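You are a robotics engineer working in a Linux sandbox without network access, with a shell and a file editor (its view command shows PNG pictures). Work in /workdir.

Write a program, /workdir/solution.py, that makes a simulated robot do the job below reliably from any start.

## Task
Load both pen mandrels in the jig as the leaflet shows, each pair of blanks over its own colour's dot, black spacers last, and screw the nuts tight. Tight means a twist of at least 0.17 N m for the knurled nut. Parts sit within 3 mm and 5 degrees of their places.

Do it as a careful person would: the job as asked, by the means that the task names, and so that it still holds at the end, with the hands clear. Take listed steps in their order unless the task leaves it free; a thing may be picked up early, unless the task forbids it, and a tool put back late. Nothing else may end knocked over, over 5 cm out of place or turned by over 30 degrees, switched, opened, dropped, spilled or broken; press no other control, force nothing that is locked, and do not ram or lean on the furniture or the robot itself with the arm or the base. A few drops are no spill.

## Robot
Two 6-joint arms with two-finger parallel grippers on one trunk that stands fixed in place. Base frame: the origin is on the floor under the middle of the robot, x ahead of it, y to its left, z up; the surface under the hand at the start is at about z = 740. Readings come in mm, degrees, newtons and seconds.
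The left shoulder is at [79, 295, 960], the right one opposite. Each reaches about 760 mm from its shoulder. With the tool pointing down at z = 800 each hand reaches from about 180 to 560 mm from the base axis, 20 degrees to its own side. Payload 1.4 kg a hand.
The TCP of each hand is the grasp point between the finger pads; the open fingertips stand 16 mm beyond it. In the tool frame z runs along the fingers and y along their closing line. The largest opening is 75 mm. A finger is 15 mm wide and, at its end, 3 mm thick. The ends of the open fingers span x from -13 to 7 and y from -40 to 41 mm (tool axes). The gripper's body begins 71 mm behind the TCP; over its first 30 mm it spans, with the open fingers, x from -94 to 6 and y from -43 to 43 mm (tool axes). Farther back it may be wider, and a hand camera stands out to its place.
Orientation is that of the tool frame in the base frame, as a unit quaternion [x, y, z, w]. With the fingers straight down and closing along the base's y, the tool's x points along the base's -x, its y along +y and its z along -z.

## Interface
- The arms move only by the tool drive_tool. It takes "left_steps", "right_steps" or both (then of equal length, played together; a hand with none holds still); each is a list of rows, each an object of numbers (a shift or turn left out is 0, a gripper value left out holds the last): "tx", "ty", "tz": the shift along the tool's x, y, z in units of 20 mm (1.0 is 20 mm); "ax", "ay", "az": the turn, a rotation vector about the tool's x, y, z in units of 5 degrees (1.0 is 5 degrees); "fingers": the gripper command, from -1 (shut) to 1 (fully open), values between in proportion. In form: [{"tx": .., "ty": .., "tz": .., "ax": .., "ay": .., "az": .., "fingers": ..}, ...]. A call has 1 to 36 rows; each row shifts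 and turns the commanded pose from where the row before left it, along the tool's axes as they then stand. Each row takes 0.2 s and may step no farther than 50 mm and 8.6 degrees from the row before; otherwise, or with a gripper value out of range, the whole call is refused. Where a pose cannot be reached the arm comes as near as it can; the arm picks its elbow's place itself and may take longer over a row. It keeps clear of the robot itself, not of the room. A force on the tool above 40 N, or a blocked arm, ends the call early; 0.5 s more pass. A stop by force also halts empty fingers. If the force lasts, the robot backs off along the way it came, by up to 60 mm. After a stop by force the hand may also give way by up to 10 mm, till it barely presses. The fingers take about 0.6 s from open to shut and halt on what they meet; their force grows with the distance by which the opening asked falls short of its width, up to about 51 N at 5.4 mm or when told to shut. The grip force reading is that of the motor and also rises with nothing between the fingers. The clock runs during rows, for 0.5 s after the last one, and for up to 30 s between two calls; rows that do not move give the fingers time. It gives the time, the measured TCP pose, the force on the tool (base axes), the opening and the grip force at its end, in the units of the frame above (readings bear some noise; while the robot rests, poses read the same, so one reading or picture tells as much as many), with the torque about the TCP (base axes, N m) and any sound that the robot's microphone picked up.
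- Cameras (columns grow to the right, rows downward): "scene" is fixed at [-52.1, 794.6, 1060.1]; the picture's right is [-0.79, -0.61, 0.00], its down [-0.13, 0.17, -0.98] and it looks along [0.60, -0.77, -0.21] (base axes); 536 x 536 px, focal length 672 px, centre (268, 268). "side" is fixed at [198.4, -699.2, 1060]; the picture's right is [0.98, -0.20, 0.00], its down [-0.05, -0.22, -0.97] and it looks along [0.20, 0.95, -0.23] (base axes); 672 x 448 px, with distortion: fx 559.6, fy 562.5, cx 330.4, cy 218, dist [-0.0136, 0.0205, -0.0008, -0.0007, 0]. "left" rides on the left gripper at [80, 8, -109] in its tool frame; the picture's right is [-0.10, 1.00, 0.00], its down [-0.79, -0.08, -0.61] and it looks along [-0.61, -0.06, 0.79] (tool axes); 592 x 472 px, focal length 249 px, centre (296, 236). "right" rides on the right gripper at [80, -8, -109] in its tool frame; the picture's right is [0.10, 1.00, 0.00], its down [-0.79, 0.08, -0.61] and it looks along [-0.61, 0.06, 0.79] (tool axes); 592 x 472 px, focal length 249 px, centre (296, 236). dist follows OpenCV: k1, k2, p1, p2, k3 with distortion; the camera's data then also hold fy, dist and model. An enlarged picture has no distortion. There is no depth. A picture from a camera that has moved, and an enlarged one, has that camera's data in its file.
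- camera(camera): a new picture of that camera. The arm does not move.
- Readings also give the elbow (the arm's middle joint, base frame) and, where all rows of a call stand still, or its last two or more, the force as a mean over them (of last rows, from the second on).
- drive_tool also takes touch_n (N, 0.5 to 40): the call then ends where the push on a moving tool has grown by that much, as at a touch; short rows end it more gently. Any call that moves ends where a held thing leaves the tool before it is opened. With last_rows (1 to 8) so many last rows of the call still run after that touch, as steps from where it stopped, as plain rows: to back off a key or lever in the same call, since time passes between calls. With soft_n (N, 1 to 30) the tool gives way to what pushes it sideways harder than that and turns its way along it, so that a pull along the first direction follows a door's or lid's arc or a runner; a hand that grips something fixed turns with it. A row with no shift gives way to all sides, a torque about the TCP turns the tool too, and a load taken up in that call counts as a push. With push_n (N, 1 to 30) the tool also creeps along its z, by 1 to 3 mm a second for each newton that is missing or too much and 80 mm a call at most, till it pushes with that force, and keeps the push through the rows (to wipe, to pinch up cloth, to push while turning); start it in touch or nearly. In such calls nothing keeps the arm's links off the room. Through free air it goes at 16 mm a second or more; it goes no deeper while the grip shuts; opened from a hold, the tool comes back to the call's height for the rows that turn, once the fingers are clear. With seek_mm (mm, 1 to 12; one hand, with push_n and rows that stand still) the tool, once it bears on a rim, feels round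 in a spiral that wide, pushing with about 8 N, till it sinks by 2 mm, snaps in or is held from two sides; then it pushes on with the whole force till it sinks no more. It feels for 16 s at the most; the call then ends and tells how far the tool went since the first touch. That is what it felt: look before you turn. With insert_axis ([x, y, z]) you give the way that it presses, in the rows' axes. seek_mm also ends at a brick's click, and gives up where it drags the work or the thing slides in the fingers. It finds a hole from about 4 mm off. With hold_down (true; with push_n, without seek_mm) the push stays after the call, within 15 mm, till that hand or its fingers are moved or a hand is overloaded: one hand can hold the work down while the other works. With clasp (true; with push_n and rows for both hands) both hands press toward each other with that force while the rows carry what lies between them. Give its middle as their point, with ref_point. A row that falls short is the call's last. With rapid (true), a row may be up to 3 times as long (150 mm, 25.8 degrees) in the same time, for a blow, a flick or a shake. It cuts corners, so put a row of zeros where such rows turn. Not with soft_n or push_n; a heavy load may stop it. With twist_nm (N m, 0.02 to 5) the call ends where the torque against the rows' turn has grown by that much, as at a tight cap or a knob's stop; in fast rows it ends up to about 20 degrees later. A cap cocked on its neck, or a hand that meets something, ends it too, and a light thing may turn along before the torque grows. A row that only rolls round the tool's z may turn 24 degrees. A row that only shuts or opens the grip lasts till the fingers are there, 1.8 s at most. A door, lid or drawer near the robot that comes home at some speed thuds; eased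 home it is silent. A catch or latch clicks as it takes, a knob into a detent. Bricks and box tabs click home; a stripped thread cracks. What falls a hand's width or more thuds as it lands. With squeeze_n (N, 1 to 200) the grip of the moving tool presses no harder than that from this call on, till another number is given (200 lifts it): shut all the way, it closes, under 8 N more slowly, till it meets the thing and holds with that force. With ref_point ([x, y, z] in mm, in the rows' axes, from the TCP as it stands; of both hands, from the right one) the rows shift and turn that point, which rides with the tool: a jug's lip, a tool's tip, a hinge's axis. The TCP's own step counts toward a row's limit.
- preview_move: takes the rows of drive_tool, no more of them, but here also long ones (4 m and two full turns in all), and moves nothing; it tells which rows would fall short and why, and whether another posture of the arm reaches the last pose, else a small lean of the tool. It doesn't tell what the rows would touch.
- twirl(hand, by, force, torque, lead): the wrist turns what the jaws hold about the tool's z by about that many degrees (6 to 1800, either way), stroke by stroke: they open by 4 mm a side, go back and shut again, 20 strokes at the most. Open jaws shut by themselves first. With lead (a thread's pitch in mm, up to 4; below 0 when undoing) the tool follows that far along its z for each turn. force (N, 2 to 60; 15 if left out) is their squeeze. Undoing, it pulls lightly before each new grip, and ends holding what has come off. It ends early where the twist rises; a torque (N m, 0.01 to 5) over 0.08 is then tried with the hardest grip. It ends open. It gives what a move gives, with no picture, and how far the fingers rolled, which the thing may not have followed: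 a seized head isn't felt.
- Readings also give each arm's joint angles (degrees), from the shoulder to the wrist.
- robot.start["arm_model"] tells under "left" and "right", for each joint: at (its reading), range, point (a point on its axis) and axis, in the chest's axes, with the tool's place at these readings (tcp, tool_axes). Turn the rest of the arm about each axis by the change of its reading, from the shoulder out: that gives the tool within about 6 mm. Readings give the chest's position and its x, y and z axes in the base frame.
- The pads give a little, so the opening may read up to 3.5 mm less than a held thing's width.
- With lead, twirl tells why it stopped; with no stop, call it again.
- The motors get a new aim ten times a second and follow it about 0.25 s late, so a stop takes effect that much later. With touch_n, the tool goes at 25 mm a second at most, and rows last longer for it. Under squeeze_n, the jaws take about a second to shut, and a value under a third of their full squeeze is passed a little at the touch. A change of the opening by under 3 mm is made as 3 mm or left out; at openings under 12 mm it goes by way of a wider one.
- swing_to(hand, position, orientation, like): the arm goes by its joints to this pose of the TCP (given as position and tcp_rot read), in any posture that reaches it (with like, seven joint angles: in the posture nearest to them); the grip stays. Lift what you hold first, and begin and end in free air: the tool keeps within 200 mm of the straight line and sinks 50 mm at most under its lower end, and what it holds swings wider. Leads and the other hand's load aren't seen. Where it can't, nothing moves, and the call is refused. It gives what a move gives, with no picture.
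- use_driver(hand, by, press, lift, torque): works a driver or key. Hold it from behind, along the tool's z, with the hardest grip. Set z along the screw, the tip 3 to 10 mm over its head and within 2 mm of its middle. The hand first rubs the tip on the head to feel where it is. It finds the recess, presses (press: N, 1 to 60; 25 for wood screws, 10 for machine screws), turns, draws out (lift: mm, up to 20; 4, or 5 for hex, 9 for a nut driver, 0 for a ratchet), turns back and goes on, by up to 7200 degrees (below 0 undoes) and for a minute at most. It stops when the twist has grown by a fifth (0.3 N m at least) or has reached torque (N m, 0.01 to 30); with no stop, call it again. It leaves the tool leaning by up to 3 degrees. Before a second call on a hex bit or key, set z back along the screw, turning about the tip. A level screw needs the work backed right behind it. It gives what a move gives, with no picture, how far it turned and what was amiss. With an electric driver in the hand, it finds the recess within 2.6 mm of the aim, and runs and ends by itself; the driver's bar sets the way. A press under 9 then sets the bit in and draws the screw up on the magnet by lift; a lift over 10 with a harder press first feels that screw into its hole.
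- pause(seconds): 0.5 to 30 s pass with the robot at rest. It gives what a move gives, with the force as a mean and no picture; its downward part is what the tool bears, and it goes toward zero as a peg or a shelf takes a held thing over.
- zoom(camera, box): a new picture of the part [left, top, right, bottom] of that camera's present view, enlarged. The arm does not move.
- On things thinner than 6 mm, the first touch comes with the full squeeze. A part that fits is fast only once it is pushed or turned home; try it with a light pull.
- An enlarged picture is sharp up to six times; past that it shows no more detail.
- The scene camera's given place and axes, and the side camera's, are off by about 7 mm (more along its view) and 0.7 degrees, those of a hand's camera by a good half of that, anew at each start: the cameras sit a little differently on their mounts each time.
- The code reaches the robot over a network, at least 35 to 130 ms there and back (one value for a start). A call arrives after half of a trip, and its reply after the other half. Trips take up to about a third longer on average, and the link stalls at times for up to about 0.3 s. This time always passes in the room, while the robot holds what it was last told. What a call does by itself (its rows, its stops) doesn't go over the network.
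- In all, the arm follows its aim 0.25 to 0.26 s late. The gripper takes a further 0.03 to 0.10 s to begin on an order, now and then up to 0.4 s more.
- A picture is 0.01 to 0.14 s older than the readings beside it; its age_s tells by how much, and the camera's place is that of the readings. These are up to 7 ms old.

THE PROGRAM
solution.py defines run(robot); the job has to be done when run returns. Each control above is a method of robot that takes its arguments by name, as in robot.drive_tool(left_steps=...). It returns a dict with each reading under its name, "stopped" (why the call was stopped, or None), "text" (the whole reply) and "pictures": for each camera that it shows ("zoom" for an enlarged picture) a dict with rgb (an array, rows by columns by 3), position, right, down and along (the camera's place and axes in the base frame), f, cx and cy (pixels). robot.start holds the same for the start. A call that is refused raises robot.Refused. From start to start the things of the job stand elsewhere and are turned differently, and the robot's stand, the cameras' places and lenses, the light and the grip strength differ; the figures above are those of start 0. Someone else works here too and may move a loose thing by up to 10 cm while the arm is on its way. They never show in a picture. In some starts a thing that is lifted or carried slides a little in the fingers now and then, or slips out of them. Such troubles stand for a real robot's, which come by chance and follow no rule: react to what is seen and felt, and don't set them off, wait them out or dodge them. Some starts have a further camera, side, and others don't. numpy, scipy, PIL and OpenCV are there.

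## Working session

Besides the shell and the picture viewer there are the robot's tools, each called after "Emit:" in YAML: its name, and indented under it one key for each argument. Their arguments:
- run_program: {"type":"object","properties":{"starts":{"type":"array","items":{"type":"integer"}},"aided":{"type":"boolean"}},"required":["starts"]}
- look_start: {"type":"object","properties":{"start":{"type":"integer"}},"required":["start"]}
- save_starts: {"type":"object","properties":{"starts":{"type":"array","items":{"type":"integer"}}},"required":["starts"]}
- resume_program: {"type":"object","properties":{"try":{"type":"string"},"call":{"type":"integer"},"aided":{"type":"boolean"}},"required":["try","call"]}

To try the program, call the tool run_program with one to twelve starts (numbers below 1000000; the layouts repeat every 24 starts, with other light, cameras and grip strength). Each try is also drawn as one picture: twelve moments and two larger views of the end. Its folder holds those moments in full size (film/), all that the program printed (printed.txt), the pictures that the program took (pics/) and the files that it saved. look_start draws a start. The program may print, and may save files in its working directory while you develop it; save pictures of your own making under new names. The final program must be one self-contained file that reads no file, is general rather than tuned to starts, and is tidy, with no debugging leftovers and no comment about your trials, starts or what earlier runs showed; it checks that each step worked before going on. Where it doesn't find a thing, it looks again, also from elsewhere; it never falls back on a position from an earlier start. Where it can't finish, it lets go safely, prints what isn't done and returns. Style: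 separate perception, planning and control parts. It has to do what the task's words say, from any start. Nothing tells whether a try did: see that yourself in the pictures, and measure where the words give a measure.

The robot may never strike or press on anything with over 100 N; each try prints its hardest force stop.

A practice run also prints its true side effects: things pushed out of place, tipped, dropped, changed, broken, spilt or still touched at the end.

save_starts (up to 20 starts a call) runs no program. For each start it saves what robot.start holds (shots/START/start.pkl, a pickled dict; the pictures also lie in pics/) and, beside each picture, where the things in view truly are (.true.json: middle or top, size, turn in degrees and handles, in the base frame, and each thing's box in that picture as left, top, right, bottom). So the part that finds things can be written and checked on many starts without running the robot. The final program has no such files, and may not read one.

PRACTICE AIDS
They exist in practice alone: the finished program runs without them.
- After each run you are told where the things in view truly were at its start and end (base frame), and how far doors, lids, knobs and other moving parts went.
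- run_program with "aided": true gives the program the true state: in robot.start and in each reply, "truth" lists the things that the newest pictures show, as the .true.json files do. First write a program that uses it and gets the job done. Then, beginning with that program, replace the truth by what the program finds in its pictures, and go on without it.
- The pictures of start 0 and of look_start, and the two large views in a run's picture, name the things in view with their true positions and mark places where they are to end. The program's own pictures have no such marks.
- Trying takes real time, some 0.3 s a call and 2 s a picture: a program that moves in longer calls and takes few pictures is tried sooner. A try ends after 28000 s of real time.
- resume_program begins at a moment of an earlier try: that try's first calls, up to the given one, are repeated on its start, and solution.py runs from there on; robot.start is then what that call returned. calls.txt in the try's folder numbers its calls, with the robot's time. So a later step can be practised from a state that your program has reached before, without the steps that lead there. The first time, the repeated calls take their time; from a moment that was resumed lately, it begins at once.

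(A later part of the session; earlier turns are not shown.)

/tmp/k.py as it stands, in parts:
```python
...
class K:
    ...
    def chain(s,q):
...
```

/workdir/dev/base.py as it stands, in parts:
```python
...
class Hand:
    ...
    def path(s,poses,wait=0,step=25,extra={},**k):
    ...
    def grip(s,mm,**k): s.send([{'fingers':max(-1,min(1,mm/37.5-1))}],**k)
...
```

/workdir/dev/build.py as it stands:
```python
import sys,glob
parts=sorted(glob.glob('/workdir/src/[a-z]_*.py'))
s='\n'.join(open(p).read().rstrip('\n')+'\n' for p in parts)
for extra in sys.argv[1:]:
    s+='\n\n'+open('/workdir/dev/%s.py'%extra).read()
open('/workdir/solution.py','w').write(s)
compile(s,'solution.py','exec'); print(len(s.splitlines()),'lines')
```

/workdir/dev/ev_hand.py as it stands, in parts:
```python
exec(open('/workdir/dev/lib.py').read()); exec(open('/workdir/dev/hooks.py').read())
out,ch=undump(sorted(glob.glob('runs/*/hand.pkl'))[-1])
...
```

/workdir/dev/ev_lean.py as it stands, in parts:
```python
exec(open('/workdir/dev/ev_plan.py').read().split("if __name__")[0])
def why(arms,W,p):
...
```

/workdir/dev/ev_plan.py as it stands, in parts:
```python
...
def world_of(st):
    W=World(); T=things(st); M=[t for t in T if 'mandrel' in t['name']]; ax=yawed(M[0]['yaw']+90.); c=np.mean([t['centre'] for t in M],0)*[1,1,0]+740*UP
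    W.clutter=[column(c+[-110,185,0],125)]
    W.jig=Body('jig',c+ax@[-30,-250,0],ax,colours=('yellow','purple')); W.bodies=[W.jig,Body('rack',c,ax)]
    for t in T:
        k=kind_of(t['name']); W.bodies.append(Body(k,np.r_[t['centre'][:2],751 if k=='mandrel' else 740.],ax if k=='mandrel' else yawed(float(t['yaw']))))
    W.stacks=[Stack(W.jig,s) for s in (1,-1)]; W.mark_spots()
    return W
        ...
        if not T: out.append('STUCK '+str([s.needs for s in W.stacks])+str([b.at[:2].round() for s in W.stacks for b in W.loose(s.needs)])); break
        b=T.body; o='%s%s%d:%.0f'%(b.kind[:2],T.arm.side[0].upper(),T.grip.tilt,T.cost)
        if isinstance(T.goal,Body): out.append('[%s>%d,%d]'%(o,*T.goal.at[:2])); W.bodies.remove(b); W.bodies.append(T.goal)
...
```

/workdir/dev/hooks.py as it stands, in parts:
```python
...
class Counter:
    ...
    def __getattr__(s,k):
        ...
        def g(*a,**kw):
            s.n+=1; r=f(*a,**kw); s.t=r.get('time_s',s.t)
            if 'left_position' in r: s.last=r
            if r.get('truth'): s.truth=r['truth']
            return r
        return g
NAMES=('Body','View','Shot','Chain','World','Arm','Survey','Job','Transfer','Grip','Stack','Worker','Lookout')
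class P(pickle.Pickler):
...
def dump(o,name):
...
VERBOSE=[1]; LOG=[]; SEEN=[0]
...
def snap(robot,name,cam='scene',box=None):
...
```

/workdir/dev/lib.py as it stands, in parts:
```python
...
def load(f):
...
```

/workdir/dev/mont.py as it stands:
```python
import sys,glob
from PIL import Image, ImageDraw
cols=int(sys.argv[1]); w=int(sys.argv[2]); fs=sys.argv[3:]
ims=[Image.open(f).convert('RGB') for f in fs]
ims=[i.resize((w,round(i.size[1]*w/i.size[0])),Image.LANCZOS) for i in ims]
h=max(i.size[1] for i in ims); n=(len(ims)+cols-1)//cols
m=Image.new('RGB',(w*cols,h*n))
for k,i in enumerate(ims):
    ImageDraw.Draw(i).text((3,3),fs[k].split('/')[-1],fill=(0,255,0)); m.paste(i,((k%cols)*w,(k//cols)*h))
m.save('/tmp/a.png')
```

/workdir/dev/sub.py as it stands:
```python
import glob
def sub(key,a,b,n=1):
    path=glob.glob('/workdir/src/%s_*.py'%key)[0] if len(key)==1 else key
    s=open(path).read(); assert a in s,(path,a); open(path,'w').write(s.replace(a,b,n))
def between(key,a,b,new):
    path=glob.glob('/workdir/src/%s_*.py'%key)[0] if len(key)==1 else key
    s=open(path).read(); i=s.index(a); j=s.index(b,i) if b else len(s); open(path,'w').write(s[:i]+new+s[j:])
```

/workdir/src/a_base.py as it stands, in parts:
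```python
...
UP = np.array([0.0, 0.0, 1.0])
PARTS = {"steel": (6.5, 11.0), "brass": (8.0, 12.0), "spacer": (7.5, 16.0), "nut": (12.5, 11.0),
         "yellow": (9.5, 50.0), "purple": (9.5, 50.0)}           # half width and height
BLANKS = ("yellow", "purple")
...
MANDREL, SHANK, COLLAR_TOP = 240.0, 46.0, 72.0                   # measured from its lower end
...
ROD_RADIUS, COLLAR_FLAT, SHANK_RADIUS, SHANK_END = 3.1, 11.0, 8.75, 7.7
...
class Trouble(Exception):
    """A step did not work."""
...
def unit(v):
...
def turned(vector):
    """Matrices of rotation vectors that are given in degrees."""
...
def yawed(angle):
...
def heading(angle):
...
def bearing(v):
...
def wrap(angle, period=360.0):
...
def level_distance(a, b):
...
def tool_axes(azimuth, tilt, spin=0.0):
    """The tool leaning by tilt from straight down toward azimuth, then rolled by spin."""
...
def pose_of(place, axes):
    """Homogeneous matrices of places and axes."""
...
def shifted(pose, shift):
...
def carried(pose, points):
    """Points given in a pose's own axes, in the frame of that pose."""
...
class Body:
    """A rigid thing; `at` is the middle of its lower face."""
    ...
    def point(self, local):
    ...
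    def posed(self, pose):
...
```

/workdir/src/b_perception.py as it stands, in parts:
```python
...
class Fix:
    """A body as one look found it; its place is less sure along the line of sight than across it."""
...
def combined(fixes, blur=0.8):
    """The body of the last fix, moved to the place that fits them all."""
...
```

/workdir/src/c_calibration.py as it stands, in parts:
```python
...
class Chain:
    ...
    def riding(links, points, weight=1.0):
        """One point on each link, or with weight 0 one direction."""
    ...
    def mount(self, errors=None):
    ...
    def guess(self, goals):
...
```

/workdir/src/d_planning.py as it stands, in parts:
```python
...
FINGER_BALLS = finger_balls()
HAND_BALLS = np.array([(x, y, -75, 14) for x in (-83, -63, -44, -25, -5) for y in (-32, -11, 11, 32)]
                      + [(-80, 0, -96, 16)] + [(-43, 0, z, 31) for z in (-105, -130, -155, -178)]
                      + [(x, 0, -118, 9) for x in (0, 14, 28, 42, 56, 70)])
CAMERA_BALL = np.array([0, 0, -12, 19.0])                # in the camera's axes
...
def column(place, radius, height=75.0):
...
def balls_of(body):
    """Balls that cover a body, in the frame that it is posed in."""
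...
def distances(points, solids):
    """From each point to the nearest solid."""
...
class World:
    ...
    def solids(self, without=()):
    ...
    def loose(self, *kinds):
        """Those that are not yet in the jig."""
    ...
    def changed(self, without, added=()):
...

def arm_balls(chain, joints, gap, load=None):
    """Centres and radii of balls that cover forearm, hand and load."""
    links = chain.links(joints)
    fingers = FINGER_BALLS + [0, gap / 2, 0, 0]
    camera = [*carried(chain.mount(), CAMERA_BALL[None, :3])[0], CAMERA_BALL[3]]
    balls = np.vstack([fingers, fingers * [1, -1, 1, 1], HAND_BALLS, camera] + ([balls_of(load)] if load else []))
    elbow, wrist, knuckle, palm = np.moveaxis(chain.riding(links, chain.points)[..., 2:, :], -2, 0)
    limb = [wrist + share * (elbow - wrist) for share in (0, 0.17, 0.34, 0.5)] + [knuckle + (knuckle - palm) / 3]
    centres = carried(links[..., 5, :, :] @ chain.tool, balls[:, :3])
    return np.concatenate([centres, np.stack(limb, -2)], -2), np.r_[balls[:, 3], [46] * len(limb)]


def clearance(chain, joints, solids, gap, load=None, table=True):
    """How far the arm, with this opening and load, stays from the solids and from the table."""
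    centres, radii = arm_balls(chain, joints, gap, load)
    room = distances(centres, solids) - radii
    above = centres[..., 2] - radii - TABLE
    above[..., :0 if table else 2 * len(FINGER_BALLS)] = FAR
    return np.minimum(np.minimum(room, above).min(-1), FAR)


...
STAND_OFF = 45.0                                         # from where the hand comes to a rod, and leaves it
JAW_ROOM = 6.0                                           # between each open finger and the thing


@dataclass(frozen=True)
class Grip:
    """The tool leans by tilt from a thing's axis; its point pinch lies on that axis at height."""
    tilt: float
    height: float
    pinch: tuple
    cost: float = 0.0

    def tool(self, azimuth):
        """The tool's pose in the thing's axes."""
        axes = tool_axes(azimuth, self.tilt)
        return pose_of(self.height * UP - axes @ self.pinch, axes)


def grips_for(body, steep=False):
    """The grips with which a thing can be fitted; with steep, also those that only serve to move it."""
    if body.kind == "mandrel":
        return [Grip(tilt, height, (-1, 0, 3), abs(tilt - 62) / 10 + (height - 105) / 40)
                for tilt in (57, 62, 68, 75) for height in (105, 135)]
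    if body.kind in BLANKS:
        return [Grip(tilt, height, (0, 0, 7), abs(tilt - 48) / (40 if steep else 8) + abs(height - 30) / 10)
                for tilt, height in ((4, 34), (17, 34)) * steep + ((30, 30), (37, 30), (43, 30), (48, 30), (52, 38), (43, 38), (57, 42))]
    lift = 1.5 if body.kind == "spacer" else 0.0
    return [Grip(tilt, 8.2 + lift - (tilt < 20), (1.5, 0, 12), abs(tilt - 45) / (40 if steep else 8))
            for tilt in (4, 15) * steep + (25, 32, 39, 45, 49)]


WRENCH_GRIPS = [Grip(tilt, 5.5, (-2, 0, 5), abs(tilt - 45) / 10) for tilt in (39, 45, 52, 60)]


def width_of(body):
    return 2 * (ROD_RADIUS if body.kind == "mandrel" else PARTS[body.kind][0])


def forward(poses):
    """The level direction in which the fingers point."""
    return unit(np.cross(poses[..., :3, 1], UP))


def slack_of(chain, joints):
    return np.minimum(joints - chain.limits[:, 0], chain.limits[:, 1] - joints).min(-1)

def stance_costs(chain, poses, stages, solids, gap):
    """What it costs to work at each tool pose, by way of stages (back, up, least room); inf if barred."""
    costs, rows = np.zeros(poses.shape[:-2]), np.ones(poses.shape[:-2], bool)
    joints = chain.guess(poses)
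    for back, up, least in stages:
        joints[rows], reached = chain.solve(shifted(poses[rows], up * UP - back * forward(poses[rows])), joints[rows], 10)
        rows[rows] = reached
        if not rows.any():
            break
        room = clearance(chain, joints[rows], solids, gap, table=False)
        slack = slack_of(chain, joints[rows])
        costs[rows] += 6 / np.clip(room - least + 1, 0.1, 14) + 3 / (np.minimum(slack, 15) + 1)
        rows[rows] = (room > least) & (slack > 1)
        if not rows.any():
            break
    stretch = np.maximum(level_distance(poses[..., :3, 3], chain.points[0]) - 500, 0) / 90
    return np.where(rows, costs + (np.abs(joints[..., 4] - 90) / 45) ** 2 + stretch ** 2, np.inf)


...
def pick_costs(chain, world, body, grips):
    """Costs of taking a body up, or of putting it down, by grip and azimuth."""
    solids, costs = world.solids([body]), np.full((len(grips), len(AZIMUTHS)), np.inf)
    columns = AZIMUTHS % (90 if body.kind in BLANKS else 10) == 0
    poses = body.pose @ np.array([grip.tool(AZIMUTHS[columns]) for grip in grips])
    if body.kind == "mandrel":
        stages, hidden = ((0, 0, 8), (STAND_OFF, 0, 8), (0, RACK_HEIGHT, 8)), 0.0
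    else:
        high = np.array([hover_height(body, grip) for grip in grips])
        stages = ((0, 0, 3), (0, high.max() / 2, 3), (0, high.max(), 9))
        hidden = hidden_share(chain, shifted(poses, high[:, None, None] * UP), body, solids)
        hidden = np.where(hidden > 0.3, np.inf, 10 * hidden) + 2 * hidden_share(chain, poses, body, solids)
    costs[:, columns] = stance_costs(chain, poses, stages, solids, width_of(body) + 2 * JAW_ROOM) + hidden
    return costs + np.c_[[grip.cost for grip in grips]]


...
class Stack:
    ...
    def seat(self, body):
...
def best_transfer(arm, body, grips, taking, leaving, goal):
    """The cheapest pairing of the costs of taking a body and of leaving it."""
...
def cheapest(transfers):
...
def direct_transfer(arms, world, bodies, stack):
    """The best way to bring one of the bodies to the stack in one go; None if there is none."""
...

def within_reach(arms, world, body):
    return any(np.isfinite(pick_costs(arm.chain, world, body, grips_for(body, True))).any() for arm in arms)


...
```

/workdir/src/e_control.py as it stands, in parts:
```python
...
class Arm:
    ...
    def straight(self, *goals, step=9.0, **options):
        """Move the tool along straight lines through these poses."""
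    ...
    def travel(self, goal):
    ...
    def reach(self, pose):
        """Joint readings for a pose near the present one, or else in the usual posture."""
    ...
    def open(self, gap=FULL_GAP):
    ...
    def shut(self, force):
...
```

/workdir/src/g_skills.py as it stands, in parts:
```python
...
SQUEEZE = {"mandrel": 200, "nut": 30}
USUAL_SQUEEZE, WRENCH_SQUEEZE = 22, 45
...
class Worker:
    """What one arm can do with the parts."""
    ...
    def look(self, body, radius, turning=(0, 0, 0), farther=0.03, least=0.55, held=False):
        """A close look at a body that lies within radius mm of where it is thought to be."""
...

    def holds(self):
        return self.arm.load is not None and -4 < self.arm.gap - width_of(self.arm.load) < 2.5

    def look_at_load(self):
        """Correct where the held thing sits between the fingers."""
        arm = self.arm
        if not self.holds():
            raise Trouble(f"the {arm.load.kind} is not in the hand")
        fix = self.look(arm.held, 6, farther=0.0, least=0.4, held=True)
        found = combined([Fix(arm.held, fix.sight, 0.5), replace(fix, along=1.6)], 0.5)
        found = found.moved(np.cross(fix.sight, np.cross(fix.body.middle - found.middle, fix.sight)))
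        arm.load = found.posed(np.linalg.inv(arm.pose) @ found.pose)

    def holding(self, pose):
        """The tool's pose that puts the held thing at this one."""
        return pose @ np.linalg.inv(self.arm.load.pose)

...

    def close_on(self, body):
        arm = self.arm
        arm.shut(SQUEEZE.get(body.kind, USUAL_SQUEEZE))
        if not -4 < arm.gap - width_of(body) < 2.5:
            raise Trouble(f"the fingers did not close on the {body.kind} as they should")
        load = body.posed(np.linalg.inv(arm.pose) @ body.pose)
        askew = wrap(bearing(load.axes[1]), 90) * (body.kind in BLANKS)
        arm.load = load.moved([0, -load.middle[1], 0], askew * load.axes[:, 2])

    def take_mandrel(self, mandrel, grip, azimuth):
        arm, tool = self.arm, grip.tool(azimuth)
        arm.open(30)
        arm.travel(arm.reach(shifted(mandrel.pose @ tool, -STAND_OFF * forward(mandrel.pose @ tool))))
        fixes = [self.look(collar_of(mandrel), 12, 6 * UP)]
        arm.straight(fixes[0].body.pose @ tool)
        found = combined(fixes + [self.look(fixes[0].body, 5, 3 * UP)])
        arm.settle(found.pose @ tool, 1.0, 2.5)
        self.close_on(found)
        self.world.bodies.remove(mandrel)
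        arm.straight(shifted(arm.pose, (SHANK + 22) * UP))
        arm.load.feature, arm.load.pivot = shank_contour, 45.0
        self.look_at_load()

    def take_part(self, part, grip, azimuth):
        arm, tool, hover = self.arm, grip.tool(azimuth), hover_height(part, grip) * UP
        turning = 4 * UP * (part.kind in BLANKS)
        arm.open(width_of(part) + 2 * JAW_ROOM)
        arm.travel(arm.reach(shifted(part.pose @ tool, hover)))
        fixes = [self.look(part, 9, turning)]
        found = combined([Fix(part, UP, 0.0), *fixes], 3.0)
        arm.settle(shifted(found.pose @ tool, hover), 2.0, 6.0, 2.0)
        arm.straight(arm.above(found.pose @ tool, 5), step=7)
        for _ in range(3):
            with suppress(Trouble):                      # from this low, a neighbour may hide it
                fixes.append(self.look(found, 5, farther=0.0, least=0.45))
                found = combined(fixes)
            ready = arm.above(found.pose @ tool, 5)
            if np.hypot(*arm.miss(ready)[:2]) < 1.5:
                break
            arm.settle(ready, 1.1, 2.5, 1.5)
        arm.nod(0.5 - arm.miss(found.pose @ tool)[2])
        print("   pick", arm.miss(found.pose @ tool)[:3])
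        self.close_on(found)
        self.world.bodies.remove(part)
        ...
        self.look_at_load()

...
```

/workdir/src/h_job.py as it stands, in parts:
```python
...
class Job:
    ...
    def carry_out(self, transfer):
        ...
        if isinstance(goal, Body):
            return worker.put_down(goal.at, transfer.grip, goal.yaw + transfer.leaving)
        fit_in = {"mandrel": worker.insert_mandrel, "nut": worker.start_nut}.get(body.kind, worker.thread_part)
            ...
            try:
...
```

```bash
cd /workdir && python3 - <<'E'
import sys; sys.path.insert(0,'dev')
from sub import *
between('d','@dataclass(frozen=True)','def forward(poses):','''@dataclass(frozen=True)
class Grip:
    """The tool leans by tilt from a thing's axis; its point pinch lies on that axis at height."""
    tilt: float
    height: float
    pinch: tuple
    cost: float = 0.0
    lean: float = 0.0                                    # sideways; the closing fingers tip the thing by as much
    askew: float = 0.0                                   # from the faces of a blank

    def tool(self, azimuth):
        """The tool's pose in the thing's axes."""
        axes = yawed(azimuth + self.askew) @ turned([self.lean, 0, 0]) @ tool_axes(0, self.tilt)
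        return pose_of(self.height * UP - axes @ self.pinch, axes)


def grips_for(body):
    """The grips with which a thing can be fitted."""
    if body.kind == "mandrel":
        return [Grip(tilt, height, (-1, 0, 3), abs(tilt - 62) / 10 + (height - 105) / 40)
                for tilt in (57, 62, 68, 75) for height in (105, 135)]
    if body.kind in BLANKS:
        return [Grip(tilt, height, (0, 0, 7), abs(tilt - 48) / 8 + (height - 30) / 10)
                for tilt, height in ((30, 30), (37, 30), (43, 30), (48, 30), (52, 38), (43, 38), (57, 42))]
    return [Grip(tilt, 8.2 + 1.5 * (body.kind == "spacer"), (1.5, 0, 12), abs(tilt - 45) / 8) for tilt in (25, 32, 39, 45, 49)]


def relay_grips(body):
    """The grips with which a part can be moved to a better place."""
    tilts = (4, 15, 25, 32, 39, 45)
    if body.kind in BLANKS:
        return [Grip(tilt, 38, (0, 0, 7), abs(lean) / 3 + 3 * (askew != 0), lean, askew) for tilt in tilts
                for lean, askew in ((0, 0), (10, 0), (-10, 0), (0, 22), (0, 45), (0, -22))]
    return [Grip(tilt, min(body.height - 3.3, height) + tilt / 90 + abs(lean) / 9, (1.5, 0, 12),
                 abs(lean) / 5 + (height - 8) / 4, lean)
            for tilt in tilts for lean in (0, 10, -10, 20, -20) for height in (8, 14)[:1 + (body.kind == "spacer")]]


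WRENCH_GRIPS = [Grip(tilt, 5.5, (-2, 0, 5), abs(tilt - 45) / 10) for tilt in (39, 45, 52, 60)]


def width_of(body, askew=0.0):
    """How far a body keeps the fingers apart."""
    across = np.abs(heading(askew)).sum()
    return 2 * across * (ROD_RADIUS if body.kind == "mandrel" else PARTS[body.kind][0])


''')
sub('d','def stance_costs(chain, poses, stages, solids, gap):','def stance_costs(chain, poses, stages, solids, gaps):')
sub('d','''    joints = chain.guess(poses)
    for back''','''    joints, gaps = chain.guess(poses), np.broadcast_to(gaps, costs.shape)
    for back''')
sub('d','room = clearance(chain, joints[rows], solids, gap, table=False)','room = clearance(chain, joints[rows], solids, gaps[rows], table=False)')
between('d','def arm_balls(','def clearance(','''def arm_balls(chain, joints, gap, load=None):
    """Centres and radii of balls that cover forearm, hand and load."""
    links = chain.links(joints)
    tool = links[..., 5, :, :] @ chain.tool
    camera = [*carried(chain.mount(), CAMERA_BALL[None, :3])[0], CAMERA_BALL[3]]
    balls = np.vstack([FINGER_BALLS, FINGER_BALLS * [1, -1, 1, 1], HAND_BALLS, camera] + ([balls_of(load)] if load else []))
    sides = np.sign(balls[:, 1:2]) * (np.arange(len(balls)) < 2 * len(FINGER_BALLS))[:, None]
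    centres = carried(tool, balls[:, :3]) + sides * (np.asarray(gap)[..., None] / 2 * tool[..., :3, 1])[..., None, :]
    elbow, wrist, knuckle, palm = np.moveaxis(chain.riding(links, chain.points)[..., 2:, :], -2, 0)
    limb = [wrist + share * (elbow - wrist) for share in (0, 0.17, 0.34, 0.5)] + [knuckle + (knuckle - palm) / 3]
    return np.concatenate([centres, np.stack(limb, -2)], -2), np.r_[balls[:, 3], [48] * len(limb)]


''')
sub('d','''        stages = ((0, 0, 3), (0, high.max() / 2, 3), (0, high.max(), 9))''','''        stages = ((0, 0, 2.5), (0, high.max() / 2, 2.5), (0, high.max(), 5))''')
sub('d','''    costs[:, columns] = stance_costs(chain, poses, stages, solids, width_of(body) + 2 * JAW_ROOM) + hidden
''','''    gaps = np.c_[[width_of(body, grip.askew) + 2 * JAW_ROOM for grip in grips]]
    costs[:, columns] = stance_costs(chain, poses, stages, solids, gaps) + hidden
''')
between('d','def within_reach(',None,'''def within_reach(arms, world, body, most=np.inf):
    """Whether a hand can take a part up at less than this cost."""
    return any(pick_costs(arm.chain, world, body, grips).min() < most
               for grips in (grips_for(body), relay_grips(body)) for arm in arms)


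def relay(arms, world, body, suits):
    """A way to move a part to a free spot, where suits(world, part) holds; None if there is none."""
    grips, ways = relay_grips(body), []
    for arm in arms:
        taking = pick_costs(arm.chain, world, body, grips)
        best = [k for k in np.argsort(taking.min(1))[:6] if taking[k].min() < np.inf]
        ways += [(arm, [grips[k] for k in best], taking[best])] * bool(best)
    room = distances(world.spots + 8 * UP, world.solids([body]))
    order = np.argsort(level_distance(world.spots, world.jig.point([-140, 0, 0])) / 8 - np.minimum(room, 70))
    found = []
    for spot in world.spots[order][room[order] > 30][:80 * bool(ways)]:
        if any(level_distance(spot, option.goal.at) < 35 for option in found):
            continue
        for yaw in (0, 30, -30) if body.kind in BLANKS else (0,):
            moved = replace(body, at=spot, axes=yawed(world.jig.yaw + yaw))
            after = world.changed([body], [moved])
            option = cheapest(best_transfer(arm, body, grips, taking,
                                            pick_costs(arm.chain, after, moved, [replace(grip, lean=0) for grip in grips]), moved)
                              for arm, grips, taking in ways)
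            if option and suits(after, moved):
                found.append(option)
                break
        if len(found) > 2:
            break
    return cheapest(found)


def blockers_of(arms, world, body):
    """The fewest neighbours that keep the hands from a part; none if moving them would not help."""
    blockers = sorted((other for other in world.loose(*PARTS) if other is not body and level_distance(other.at, body.at) < 190),
                      key=lambda other: -level_distance(other.at, body.at))
    if within_reach(arms, world, body) or not within_reach(arms, world.changed(blockers), body):
        return []
    for other in list(blockers):
        if within_reach(arms, world.changed([each for each in blockers if each is not other]), body):
            blockers.remove(other)
    return blockers


def clear_way(arms, world, body, depth=1):
    """A way to move one of the neighbours that keep the hands from a part."""
    blockers = blockers_of(arms, world, body)
    option = cheapest(relay(arms, world, other, lambda after, _: within_reach(arms, after.changed(blockers), body))
                      for other in blockers)
    return option or cheapest(clear_way(arms, world, other, depth - 1) for other in blockers if depth)


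def bring_out(arms, world, bodies, stacks):
    """A step toward having one of these parts where it can be taken to one of the stacks."""
    def suits(after, moved):
        direct = cheapest(direct_transfer(arms, after, [moved], stack) for stack in stacks)
        return direct is not None and direct.cost < 16

    return (cheapest(relay(arms, world, body, suits) for body in bodies)
            or cheapest(clear_way(arms, world, body) for body in bodies))


def shut_in(arms, world):
    """The parts that the hands could hardly get at with the mandrels in the jig, and the stacks as they then are."""
    later = world.changed(world.loose("mandrel", *PARTS))
    stacks = [copy(stack) for stack in world.stacks]
    for stack in stacks:
        mandrel = Body("mandrel", np.zeros(3))
        stack.bodies = [replace(mandrel, at=stack.seat(mandrel))]
        later.clutter = later.clutter + [column(stack.socket, 18, MANDREL - SHANK)]
    return [part for part in world.loose(*PARTS) if not within_reach(arms, later, part, 8)], stacks


def next_transfer(arms, world):
    """What to move next, going through the leaflet's steps on both mandrels in turn."""
    level = min(len(stack.bodies) for stack in world.stacks)
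    stacks = [stack for stack in world.stacks if len(stack.bodies) == level]
    if not any(stack.bodies for stack in world.stacks):
        parts, later = shut_in(arms, world)
        for part in parts:
            early = bring_out(arms, world, [part], later)
            if early:
                return early
    option = cheapest(direct_transfer(arms, world, world.loose(stack.needs), stack) for stack in stacks)
    if option is None and level > 0:
        option = cheapest(bring_out(arms, world, world.loose(stack.needs), [stack]) for stack in stacks)
    return option
''')
sub('dev/ev_plan.py',"W.clutter=[column(c+[-110,185,0],125)]","W.clutter=[column(c+[-110,215,0],110)]")
sub('dev/ev_plan.py',"o='%s%s%d:%.0f'%(b.kind[:2],T.arm.side[0].upper(),T.grip.tilt,T.cost)","o='%s%s%d%s%s:%.0f'%(b.kind[:2],T.arm.side[0].upper(),T.grip.tilt,'l%d'%T.grip.lean*bool(T.grip.lean),'a%d'%T.grip.askew*bool(T.grip.askew),T.cost)")
E
(python3 dev/ev_plan.py 6 9 10 0 1 2 3 4 5 7 8 11 > /tmp/p1.txt 2>&1 & python3 dev/ev_plan.py 14 16 21 12 13 15 17 18 19 20 22 23 > /tmp/p2.txt 2>&1; wait); cat /tmp/p1.txt /tmp/p2.txt
```

```text
6 maL62:5 maL62:6 stR45:5 stR45:6 yeR48:5 puL48:7 brR45:5 brR45:5 yeR48:9 puL37:19* stL45:5 stR45:6 spR45:5 spR49:8 nuR45:5 nuR45:6 8s
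9 maL62:5 maL62:6 stR45:5 stL45:5 puL48:6 yeR37:7 brR45:5 brL45:5 puL48:6 yeR48:7 stR45:5 stR45:7 spR45:6 spL32:15 nuR45:5 nuR45:7 10s
10 [spL39:11>390,40] maL62:5 maL62:6 stL45:5 stR45:5 puL48:6 yeR48:6 brL45:5 brR45:5 yeL52:8 puL48:5 stL45:5 stR45:6 spL45:5 spR45:5 nuL45:6 nuR45:7 10s
0 maL62:5 maL62:5 stR45:5 stL45:5 puL48:5 yeL48:6 brL45:5 brL45:5 puL48:6 yeL48:6 stL45:5 stL45:5 spL45:5 spL45:5 nuL45:5 nuL45:6 7s
1 maL62:5 maL62:6 stL45:5 stR45:5 yeR48:5 puL48:6 brL45:5 brR45:5 yeR48:5 puR52:10 stL45:5 stR39:8 spR45:5 spR45:5 nuR45:5 nuL45:7 7s
2 maL62:5 maL62:5 stL45:5 stL45:6 yeR48:6 puL48:6 brR45:5 brL45:5 puR48:6 yeR48:6 stR45:6 stR45:7 spL45:5 spR45:5 nuR45:5 nuL45:5 7s
3 maL62:5 maL62:6 stR45:5 stL45:5 puL48:5 yeR48:6 brL45:5 brL45:13 yeR48:6 puL43:8 stR45:5 stL45:7 spR45:5 spR45:5 nuR45:5 nuL45:7 6s
4 [stR15:4>490,-200] maR62:6 maR62:7 stR45:5 stR45:5 yeR48:5 puR48:7 brR45:5 brR45:5 puR48:6 yeR48:5 stR45:5 stR45:5 spR45:5 spR45:6 nuR45:5 nuR45:6 9s
5 maL62:5 maL62:6 stR45:5 stL45:5 puL48:6 yeR48:6 brR45:5 brL45:5 puL48:5 yeL52:16* stR45:5 stL32:12 spL45:5 spR45:6 nuR45:5 nuR45:7 6s
7 maL62:5 maL62:6 stR45:5 stR45:5 puR48:6 yeR37:7 brR45:6 brL45:6 puR48:7 yeR52:9 stL45:5 stR45:5 spR45:5 spR45:5 nuR45:5 nuL45:5 7s
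8 maL62:5 maL62:5 stR45:5 stL45:6 puL48:5 yeL43:8 brR45:5 brR45:6 puL48:6 yeL48:6 stR45:5 stR49:11 spL45:5 spL39:10 nuR45:6 nuL45:8 7s
11 maL62:5 maL62:5 stR45:5 stL45:5 yeR48:6 puL48:6 brL45:5 brL45:5 puL48:6 yeL48:7 stR45:5 stR45:6 spR45:5 spR45:6 nuR45:5 nuR45:6 8s
14 [brL45l10:16>390,-100] maL62:5 maL62:6 stR45:5 stL39:7 puL48:6 yeR48:7 brL45:5 brR45:5 [yeL39:7>410,100] yeR48:7 [puL32a45:11>390,-100] puL48:6 stR49:10 [stR45:12>430,-80] stL45:5 spL45:5 spL45:5 nuL45:6 nuR45:7 12s
16 [spL39l-10:15>450,60] maL62:5 maL62:6 stL45:5 stL45:5 puL48:6 yeL48:6 brL45:5 brL45:5 puL43:10 [yeL25:4>410,280] yeL48:5 stR45:7 [stR45:6>410,200] stL45:5 spL45:5 spL45:5 nuL45:5 nuL45:6 13s
21 maL62:5 maL62:5 stR45:5 stL45:5 yeL48:6 puR48:15* brL45:5 brL45:5 [yeL45:10>330,0] yeR48:6 puL48:7 stR45:5 stR45:6 spL45:5 spL45:5 nuL45:5 nuL45:6 8s
12 maL62:5 maL62:5 stR45:5 stR45:5 puL48:5 yeR48:6 brR45:5 brR45:6 puL43:7 yeL37:8 stR45:5 stL45:6 spL45:5 spR45:5 nuL45:5 nuR45:5 7s
13 maL62:5 maL62:5 stR45:5 stR45:6 yeL48:6 puL30:8 brL45:5 brL45:5 yeL37:7 puL30:8 stR45:6 stR45:10 spL45:5 spR45:5 nuL45:5 nuR45:6 6s
15 maL62:5 maL62:5 stR45:5 stR45:5 yeL48:7 puR48:7 brL45:5 brL45:6 yeR48:6 puL48:6 stL45:5 stR45:6 spL45:5 spR45:6 nuL45:5 nuL45:7 7s
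17 maL62:5 maL62:5 stR45:5 stL45:5 puL48:5 yeL48:6 brR45:5 brL45:5 yeL48:7 puL57:9 stR45:5 stR45:7 spR45:5 spR45:6 nuL45:5 nuR45:5 7s
18 maL62:5 maL62:5 stL45:5 stR45:5 puL48:6 yeL48:7 brL45:5 brR45:6 puR48:6 yeL43:11 stL45:5 stL45:6 spR45:5 spR45:5 nuR45:5 nuL45:5 7s
19 maL62:5 maL62:7 stR45:5 stL45:5 puL48:6 yeR48:6 brR45:5 brL45:7 puL43:7 yeR48:9 stL45:5 stR45:5 spR45:6 spR49:9 nuL45:6 nuR45:6 7s
20 maL62:5 maL62:6 stR45:5 stR45:5 yeR48:5 puL48:5 brR45:6 brR45:6 puL48:6 yeR48:6 stR45:5 stR45:5 spR45:5 spL45:6 nuR45:6 nuR45:7 7s
22 maL62:5 maL62:5 stL45:5 stL45:5 puL48:6 yeL48:7 brR45:5 brL45:5 puL48:6 [yeL39a-22:12>270,20] yeR48:6 stL45:5 stL45:5 spL45:5 spL45:6 nuL45:5 nuR45:5 9s
23 maL62:5 maL62:6 stL45:5 stR45:5 puL48:5 yeL52:8 brL45:5 brL45:5 puL48:8 yeL57:12 stR45:7 stL45:9 spL45:5 spR45:7 nuL45:6 nuR45:7 6s
```

```bash
cd /workdir && ls runs/030_start0 runs/029_start0 | head -60; python3 - <<'E'
import sys; sys.path.insert(0,'/workdir/dev')
from sub import *
between('d','def bring_out(','def shut_in(','''def suiting(arms, stacks, most):
    """A test of whether a part can be taken to one of the stacks at less than this cost."""
    def suits(world, part):
        direct = cheapest(direct_transfer(arms, world, [part], stack) for stack in stacks)
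        return direct is not None and direct.cost < most
    return suits


def bring_out(arms, world, bodies, stacks):
    """A step toward having one of these parts where it can be taken to one of the stacks."""
    for most in (EASY, np.inf):
        option = cheapest(relay(arms, world, body, suiting(arms, stacks, most)) for body in bodies)
        if option:
            return option
    return cheapest(clear_way(arms, world, body) for body in bodies)


''')
sub('d','''    if option is None and level > 0:
        option = cheapest(bring_out(arms, world, world.loose(stack.needs), [stack]) for stack in stacks)
    return option
''','''    if option is None and level > 0:
        return cheapest(bring_out(arms, world, world.loose(stack.needs), [stack]) for stack in stacks)
    if level > 0 and option.cost > EASY + 1:
        detour = relay(arms, world, option.body, suiting(arms, [option.goal], EASY))
        return detour if detour and detour.cost + 3 < option.cost else option
    return option
''')
sub('d','JAW_ROOM = 6.0 ','EASY = 10.0                                              # transfers that cost less leave the hand ample room\nJAW_ROOM = 6.0 ')
between('g','    def holds(self):','    def holding(','''    def holds(self):
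        load = self.arm.load
        return load is not None and width_of(load) - 4 < self.arm.gap < width_of(load, 45 * (load.kind in BLANKS)) + 2.5

    def look_at_load(self, turning=0.0):
        """Correct where the held thing sits between the fingers."""
        arm = self.arm
        if not self.holds():
            raise Trouble(f"the {arm.load.kind} is not in the hand")
        fix = self.look(arm.held, 6, turning * arm.held.axes[:, 2], farther=0.0, least=0.4, held=True)
        found = combined([Fix(arm.held, fix.sight, 0.5), replace(fix, along=1.6)], 0.5)
        found = found.moved(np.cross(fix.sight, np.cross(fix.body.middle - found.middle, fix.sight)))
        arm.load = found.posed(np.linalg.inv(arm.pose) @ found.pose)

''')
between('g','    def close_on(self, body):','    def take_mandrel(','''    def close_on(self, body, grip):
        """Shut the fingers, which pull the body into line with their pads."""
        arm = self.arm
        arm.shut(SQUEEZE.get(body.kind, USUAL_SQUEEZE))
        if not width_of(body) - 4 < arm.gap < width_of(body, 2 * grip.askew and 45) + 2.5:
            raise Trouble(f"the fingers did not close on the {body.kind} as they should")
        load = body.posed(np.linalg.inv(arm.pose) @ body.pose)
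        pinch = load.point([0, 0, grip.height])
        axes = turned(np.degrees(np.cross(load.axes[:, 2], unit(load.axes[:, 2] * [1, 0, 1])))) @ load.axes
        askew = wrap(bearing(axes[1]), 90) * (body.kind in BLANKS and not grip.askew)
        arm.load = replace(load, at=pinch * [1, 0, 1] - grip.height * axes[:, 2], axes=axes @ yawed(askew))

''')
sub('g','2 * grip.askew and 45','45 * bool(grip.askew)')
sub('g','''        self.close_on(found)
        self.world.bodies.remove(mandrel)''','''        self.close_on(found, grip)
        self.world.bodies.remove(mandrel)''')
sub('g','''        self.close_on(found)
        self.world.bodies.remove(part)
        arm.straight(shifted(arm.pose, hover + 10 * UP))
        self.look_at_load()''','''        self.close_on(found, grip)
        self.world.bodies.remove(part)
        arm.straight(shifted(arm.pose, hover + 10 * UP))
        self.look_at_load(45 * bool(grip.askew))''')
sub('g','arm.open(width_of(part) + 2 * JAW_ROOM)\n        arm.travel(arm.reach(shifted(part.pose','arm.open(width_of(part, grip.askew) + 2 * JAW_ROOM)\n        arm.travel(arm.reach(shifted(part.pose')
sub('g','''        arm.open(width_of(part) + 2 * JAW_ROOM)
        self.world.bodies.append(part)''','''        arm.open(width_of(part, grip.askew) + 2 * JAW_ROOM)
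        self.world.bodies.append(part)''')
sub('h','goal.yaw + transfer.leaving)','goal.yaw + transfer.leaving + transfer.grip.askew)')
E
cat > dev/x_full.py <<'E'
VERBOSE[0]=0
_print=print
def print(*a,**k):
    with open('detail.txt','a') as f: _print(*a,file=f,**k)
    if not str(a[0]).startswith('  '): _print(*a,**k)
def truth_of(robot,kind,at):
    T=[t for t in (robot.truth or {}).get('things',robot.truth or []) if kind in t['name']] if isinstance(robot.truth,dict) else [t for t in (robot.truth or []) if kind in t['name']]
    return min((np.array(t['centre'])[:2]-at[:2] for t in T),key=np.linalg.norm,default=None)
_carry,_screw,_rec=Job.carry_out,Worker.screw_down,Job.recover
def carry_out(s,T):
    r=T.arm.robot; print('  >',T.body.kind,T.body.at[:2].round(),T.arm.side[0],'tilt',T.grip.tilt,'lean',T.grip.lean,'askew',T.grip.askew,'az',T.taking,T.leaving,'cost %.1f'%T.cost,T.goal.at[:2] if isinstance(T.goal,Body) else T.goal.colour,'call',r.n,'see',SEEN[0],'t %.0f'%r.t); _carry(s,T)
def screw_down(s,*a):
    r=s.arm.robot; print('  > screw',s.arm.side[0],a[1].tilt,a[2],'call',r.n,'see',SEEN[0],'t %.0f'%r.t); _screw(s,*a)
SETB=[0]
def recover(s,*a):
    SETB[0]+=1; r=s.arms[0].robot; print('  ',''.join(traceback.format_exc().splitlines(True)[-9:])); snap(r,'setback%d'%SETB[0]); print('  call',r.n,'see',SEEN[0]); _rec(s,*a)
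Job.carry_out,Worker.screw_down,Job.recover=carry_out,screw_down,recover
_run=run
def run(robot):
    robot=Counter(robot); J=[]; init=Job.__init__; t=time.time()
    def keep(s,*a): J.append(s); init(s,*a)
    Job.__init__=keep
    try: _run(robot)
    except Exception: print(traceback.format_exc()[-900:])
    snap(robot,'end')
    dump(J[0],'job.pkl'); dump([l for l in LOG if l[0]!='see'],'log.pkl')
    for l in LOG:
        if l[0]=='see': l[4].rgb=np.ascontiguousarray(l[4].rgb)
    dump([l for l in LOG if l[0]=='see'],'sees.pkl')
    print('calls',robot.n,'t %.0f'%robot.t,'real %.0f'%(time.time()-t),[len(s.bodies) for s in J[0].world.stacks],[s.tight for s in J[0].world.stacks])
E
python3 dev/build.py hooks x_full; df -h /workdir | tail -1; du -sh runs
```

```text
runs/029_start0:
calls.txt
film
film.png
log.pkl
pics
printed.txt
see_001.jpg
see_002.jpg
see_003.jpg
see_004.jpg
see_005.jpg
see_006.jpg
see_007.jpg
see_008.jpg
see_009.jpg
see_010.jpg
see_011.jpg
see_012.jpg
see_013.jpg
see_014.jpg
see_015.jpg
solution.py
state.pkl

runs/030_start0:
calls.txt
film
film.png
hand.pkl
pics
printed.txt
solution.py
2486 lines
/dev/vda        252G  2.9G   79G   4% /
1.3G	runs
```

Emit:
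run_program:
  starts: [0]

```text
start 0: the program ran to its end; ended at 269 s after 124 calls; force stops 0; side effects: pm mandrel2 is still touched; picture: runs/031_start0/film.png
truly, at the start (base frame, mm): pen mandrel middle [486.0, 350.0, 871.0], turned -90.0 degrees; steel bushing middle [390.0, 17.0, 745.0], turned -148.0 degrees; purple pen blank middle [404.0, 116.0, 765.0], turned -113.0 degrees; brass bushing middle [403.0, -38.0, 746.0], turned -87.0 degrees; purple pen blank middle [300.0, 341.0, 765.0], turned -142.0 degrees; steel bushing middle [318.0, -14.0, 745.0], turned 45.0 degrees; black spacer middle [289.0, -52.0, 748.0], turned -99.0 degrees; pen mandrel middle [554.0, 350.0, 871.0], turned -90.0 degrees; steel bushing middle [366.0, -24.0, 745.0], turned 74.0 degrees; yellow pen blank middle [395.0, 262.0, 765.0], turned 150.0 degrees; brass bushing middle [395.0, 177.0, 746.0], turned -77.0 degrees; yellow pen blank middle [338.0, 39.0, 765.0], turned -7.0 degrees; steel bushing middle [334.0, 80.0, 745.0], turned -108.0 degrees; black spacer middle [454.0, -39.0, 748.0], turned -95.0 degrees; knurled nut middle [298.0, -175.0, 745.0], turned 119.0 degrees; knurled nut middle [407.0, -80.0, 745.0], turned -141.0 degrees
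truly, at the end (base frame, mm): pen mandrel middle [490.0, 45.0, 871.0], turned -148.0 degrees; steel bushing middle [390.0, 17.0, 745.0], turned -148.0 degrees; purple pen blank middle [404.0, 116.0, 765.0], turned -113.0 degrees; brass bushing middle [403.0, -38.0, 746.0], turned -87.0 degrees; purple pen blank middle [300.0, 341.0, 765.0], turned -142.0 degrees; steel bushing middle [318.0, -14.0, 745.0], turned 45.0 degrees; black spacer middle [289.0, -52.0, 748.0], turned -99.0 degrees; pen mandrel middle [192.0, 519.0, 952.0], turned -19.0 degrees; steel bushing middle [366.0, -24.0, 745.0], turned 74.0 degrees; yellow pen blank middle [395.0, 262.0, 765.0], turned 150.0 degrees; brass bushing middle [395.0, 177.0, 746.0], turned -77.0 degrees; yellow pen blank middle [338.0, 39.0, 765.0], turned -7.0 degrees; steel bushing middle [334.0, 80.0, 745.0], turned -108.0 degrees; black spacer middle [454.0, -39.0, 748.0], turned -95.0 degrees; knurled nut middle [298.0, -175.0, 745.0], turned 119.0 degrees; knurled nut middle [407.0, -80.0, 745.0], turned -141.0 degrees
Setback: the mandrel is not seen where it should be.
Not done: the mandrel is not seen where it should be.
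calls 124 t 269 real 107 [0, 1] [False, False]
```

```bash
cd /workdir/runs/031_start0 && cat detail.txt; ls; python3 ../../dev/mont.py 4 440 $(ls see_*.jpg | tail -8)
```

```text
  > mandrel [481. 352.] l tilt 62 lean 0.0 askew 0.0 az 200.0 320.0 cost 5.1 yellow call 73 see 0 t 178
  > mandrel [551. 352.] l tilt 62 lean 0.0 askew 0.0 az 170.0 350.0 cost 5.2 purple call 106 see 7 t 241
Setback: the mandrel is not seen where it should be.
       ~~~~~~~~~~~~~~~~~~~~~~~~~~~~~~~~~~~~~~~~~~~~~~~~~~~~~~~~~~~~~~~~~~~~~^^^^^^^^^^^^^^^^^^^^^^^^^^^^^^^^^^^^^^
  File "solution.py", line 2091, in take_mandrel
    self.look_at_load()
    ~~~~~~~~~~~~~~~~~^^
  File "solution.py", line 2056, in look_at_load
    fix = self.look(arm.held, 6, turning * arm.held.axes[:, 2], farther=0.0, least=0.4, held=True)
  File "solution.py", line 2044, in look
    raise Trouble(f"the {body.kind} is not seen where it should be")
<run_path>.Trouble: the mandrel is not seen where it should be

  call 117 see 10
Not done: the mandrel is not seen where it should be.
calls 124 t 269 real 107 [0, 1] [False, False]
calls.txt
detail.txt
end.png
film
film.png
job.pkl
log.pkl
pics
printed.txt
see_001.jpg
see_002.jpg
see_003.jpg
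see_004.jpg
see_005.jpg
see_006.jpg
see_007.jpg
see_008.jpg
see_009.jpg
see_010.jpg
see_011.jpg
sees.pkl
setback1.png
solution.py
```

View /tmp/a.png

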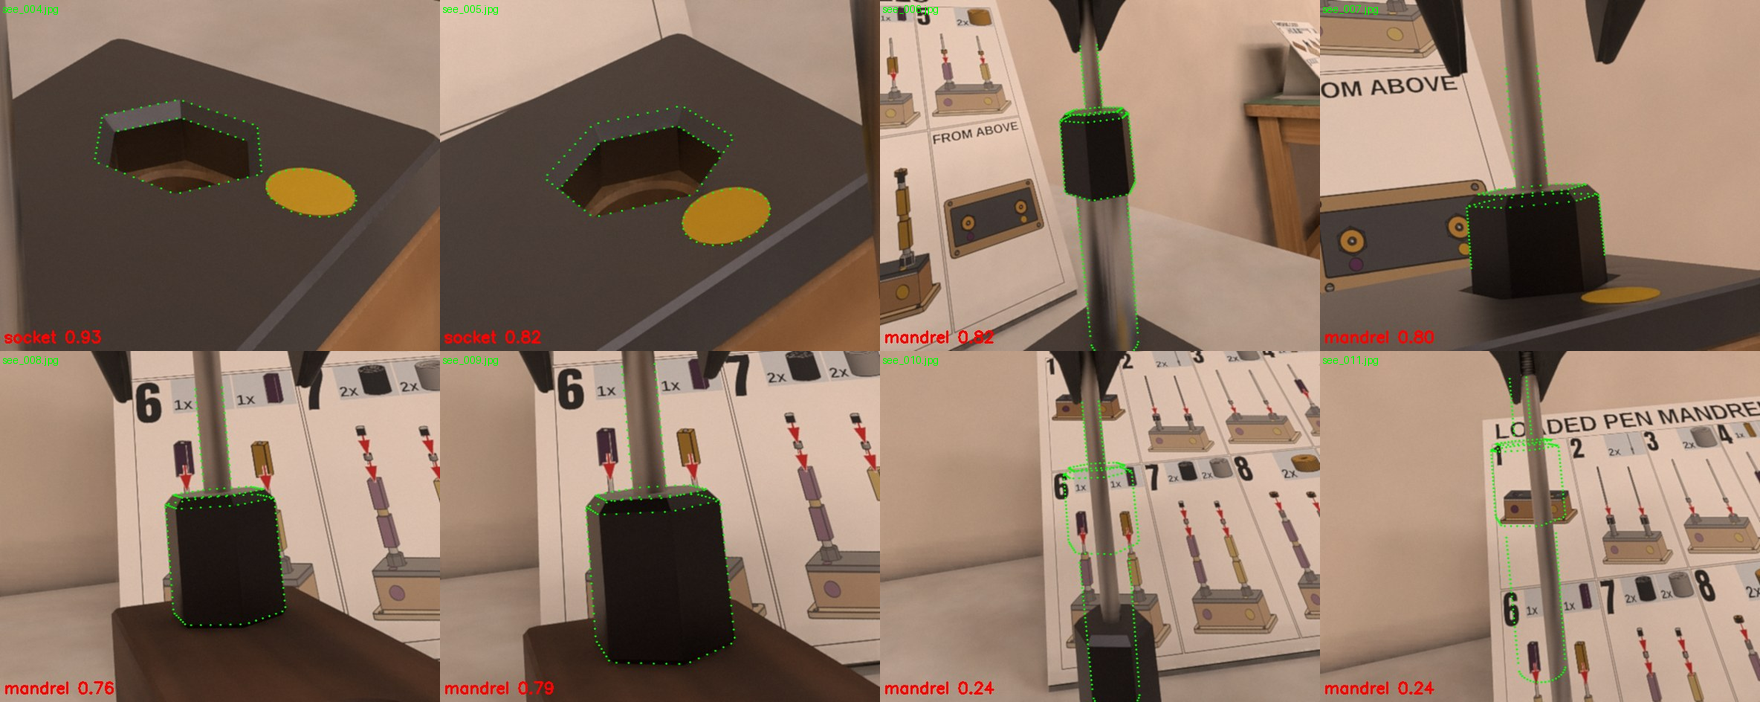

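```bash
cd /workdir/runs/031_start0 && sed -n '74,84p;107,125p' calls.txt | cut -c1-330; ls film pics | head -30
```

```text
74 185.1 s drive_tool
75 185.9 s swing_to
76 193.7 s drive_tool
77 196.3 s drive_tool
78 196.3 s zoom
79 199.0 s drive_tool
80 199.1 s zoom
81 200.9 s drive_tool
82 202.3 s drive_tool
83 205.1 s drive_tool
84 205.2 s zoom
107 243.2 s drive_tool
108 244.0 s swing_to
109 247.9 s drive_tool
110 248.0 s zoom
111 250.3 s drive_tool
112 250.4 s zoom
113 251.9 s drive_tool
114 253.1 s drive_tool
115 255.9 s drive_tool
116 255.9 s zoom
117 256.1 s camera
118 258.7 s drive_tool
119 259.5 s swing_to
120 261.5 s drive_tool
121 261.6 s zoom
122 262.5 s swing_to
123 268.7 s drive_tool
124 268.8 s camera
film:
00_0s.png
01_22s.png
02_35s.png
03_58s.png
04_75s.png
05_111s.png
06_127s.png
07_155s.png
08_185s.png
09_222s.png
10_248s.png
11_269s.png

pics:
000_left.json
000_left.png
000_right.json
000_right.png
000_scene.json
000_scene.png
000_side.json
000_side.png
008_zoom.json
008_zoom.png
009_zoom.json
009_zoom.png
012_zoom.json
012_zoom.png
013_zoom.json
```

View /workdir/runs/031_start0/setback1.png

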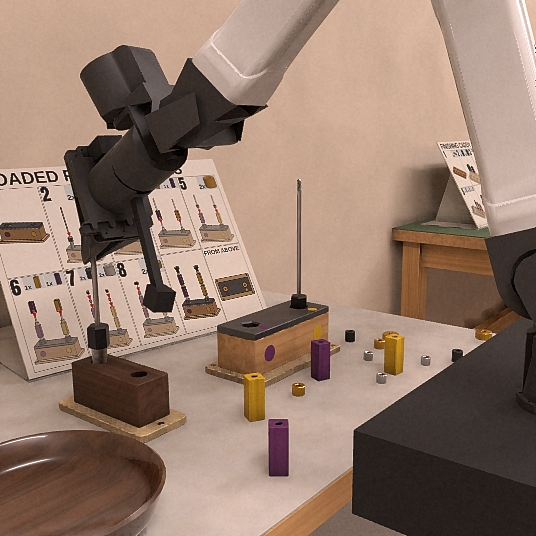

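```bash
cd /workdir && python3 - <<'E'
import sys; sys.path.insert(0,'/workdir/dev')
from sub import *
sub('dev/hooks.py',"            if 'left_position' in r: s.last=r\n","""            if 'left_position' in r:
                s.last=r; h='left' if 'left_steps' in kw or kw.get('hand')=='left' else 'right'; rows=kw.get(h+'_steps',())
                if k!='camera': open('readings.txt','a').write('%d %.1f %s %s n%d %s p%s F%s T%s gap %.1f g %.0f %s %s\\n'%(s.n,s.t,k[:5],h[0],len(rows),{a:b for a,b in kw.items() if a in('rapid','twist_nm','squeeze_n','touch_n','soft_n','push_n')} or '',np.round(r[h+'_position'],1),np.round(r[h+'_wrist_force'],0),np.round(r[h+'_torque'],2),r[h+'_finger_gap'],r[h+'_gripper_force'],r.get('stopped') or '',{a:b for a,b in r.items() if not a.startswith(('left_','right_','chest')) and a not in('text','pictures','time_s','stopped','truth')} or ''))
""")
E
python3 dev/build.py hooks x_full
```

```text
2488 lines
```

Emit:
run_program:
  starts: [0]

```text
start 0: the program ran to its end; ended at 790 s after 479 calls; force stops 0; side effects: pm centre1c is still touched; picture: runs/032_start0/film.png
truly, at the start (base frame, mm): pen mandrel middle [486.0, 350.0, 871.0], turned -90.0 degrees; steel bushing middle [390.0, 17.0, 745.0], turned -148.0 degrees; purple pen blank middle [404.0, 116.0, 765.0], turned -113.0 degrees; brass bushing middle [403.0, -38.0, 746.0], turned -87.0 degrees; purple pen blank middle [300.0, 341.0, 765.0], turned -142.0 degrees; steel bushing middle [318.0, -14.0, 745.0], turned 45.0 degrees; black spacer middle [289.0, -52.0, 748.0], turned -99.0 degrees; pen mandrel middle [554.0, 350.0, 871.0], turned -90.0 degrees; steel bushing middle [366.0, -24.0, 745.0], turned 74.0 degrees; yellow pen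 blank middle [395.0, 262.0, 765.0], turned 150.0 degrees; brass bushing middle [395.0, 177.0, 746.0], turned -77.0 degrees; yellow pen blank middle [338.0, 39.0, 765.0], turned -7.0 degrees; steel bushing middle [334.0, 80.0, 745.0], turned -108.0 degrees; black spacer middle [454.0, -39.0, 748.0], turned -95.0 degrees; knurled nut middle [298.0, -175.0, 745.0], turned 119.0 degrees; knurled nut middle [407.0, -80.0, 745.0], turned -141.0 degrees
truly, at the end (base frame, mm): pen mandrel middle [490.0, 45.0, 871.0], turned -149.0 degrees; steel bushing middle [390.0, 17.0, 745.0], turned -148.0 degrees; purple pen blank middle [490.0, 155.0, 860.0], turned -89.0 degrees; brass bushing middle [403.0, -36.0, 769.0], turned -81.0 degrees; purple pen blank middle [300.0, 341.0, 765.0], turned -142.0 degrees; steel bushing middle [318.0, -14.0, 745.0], turned 45.0 degrees; black spacer middle [289.0, -52.0, 748.0], turned -99.0 degrees; pen mandrel middle [490.0, 155.0, 871.0], turned -90.0 degrees; steel bushing middle [490.0, 45.0, 829.0], turned 97.0 degrees; yellow pen blank middle [490.0, 45.0, 860.0], turned 90.0 degrees; brass bushing middle [490.0, 45.0, 891.0], turned -88.0 degrees; yellow pen blank middle [338.0, 39.0, 765.0], turned -7.0 degrees; steel bushing middle [490.0, 155.0, 829.0], turned -49.0 degrees; black spacer middle [454.0, -39.0, 748.0], turned -95.0 degrees; knurled nut middle [298.0, -175.0, 745.0], turned 119.0 degrees; knurled nut middle [407.0, -80.0, 745.0], turned -141.0 degrees
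Trying again: the purple does not go onto the rod.
Setback: the brass is not seen where it should be.
Not done: the brass is not seen where it should be.
calls 479 t 786 real 317 [3, 4] [False, False]
```

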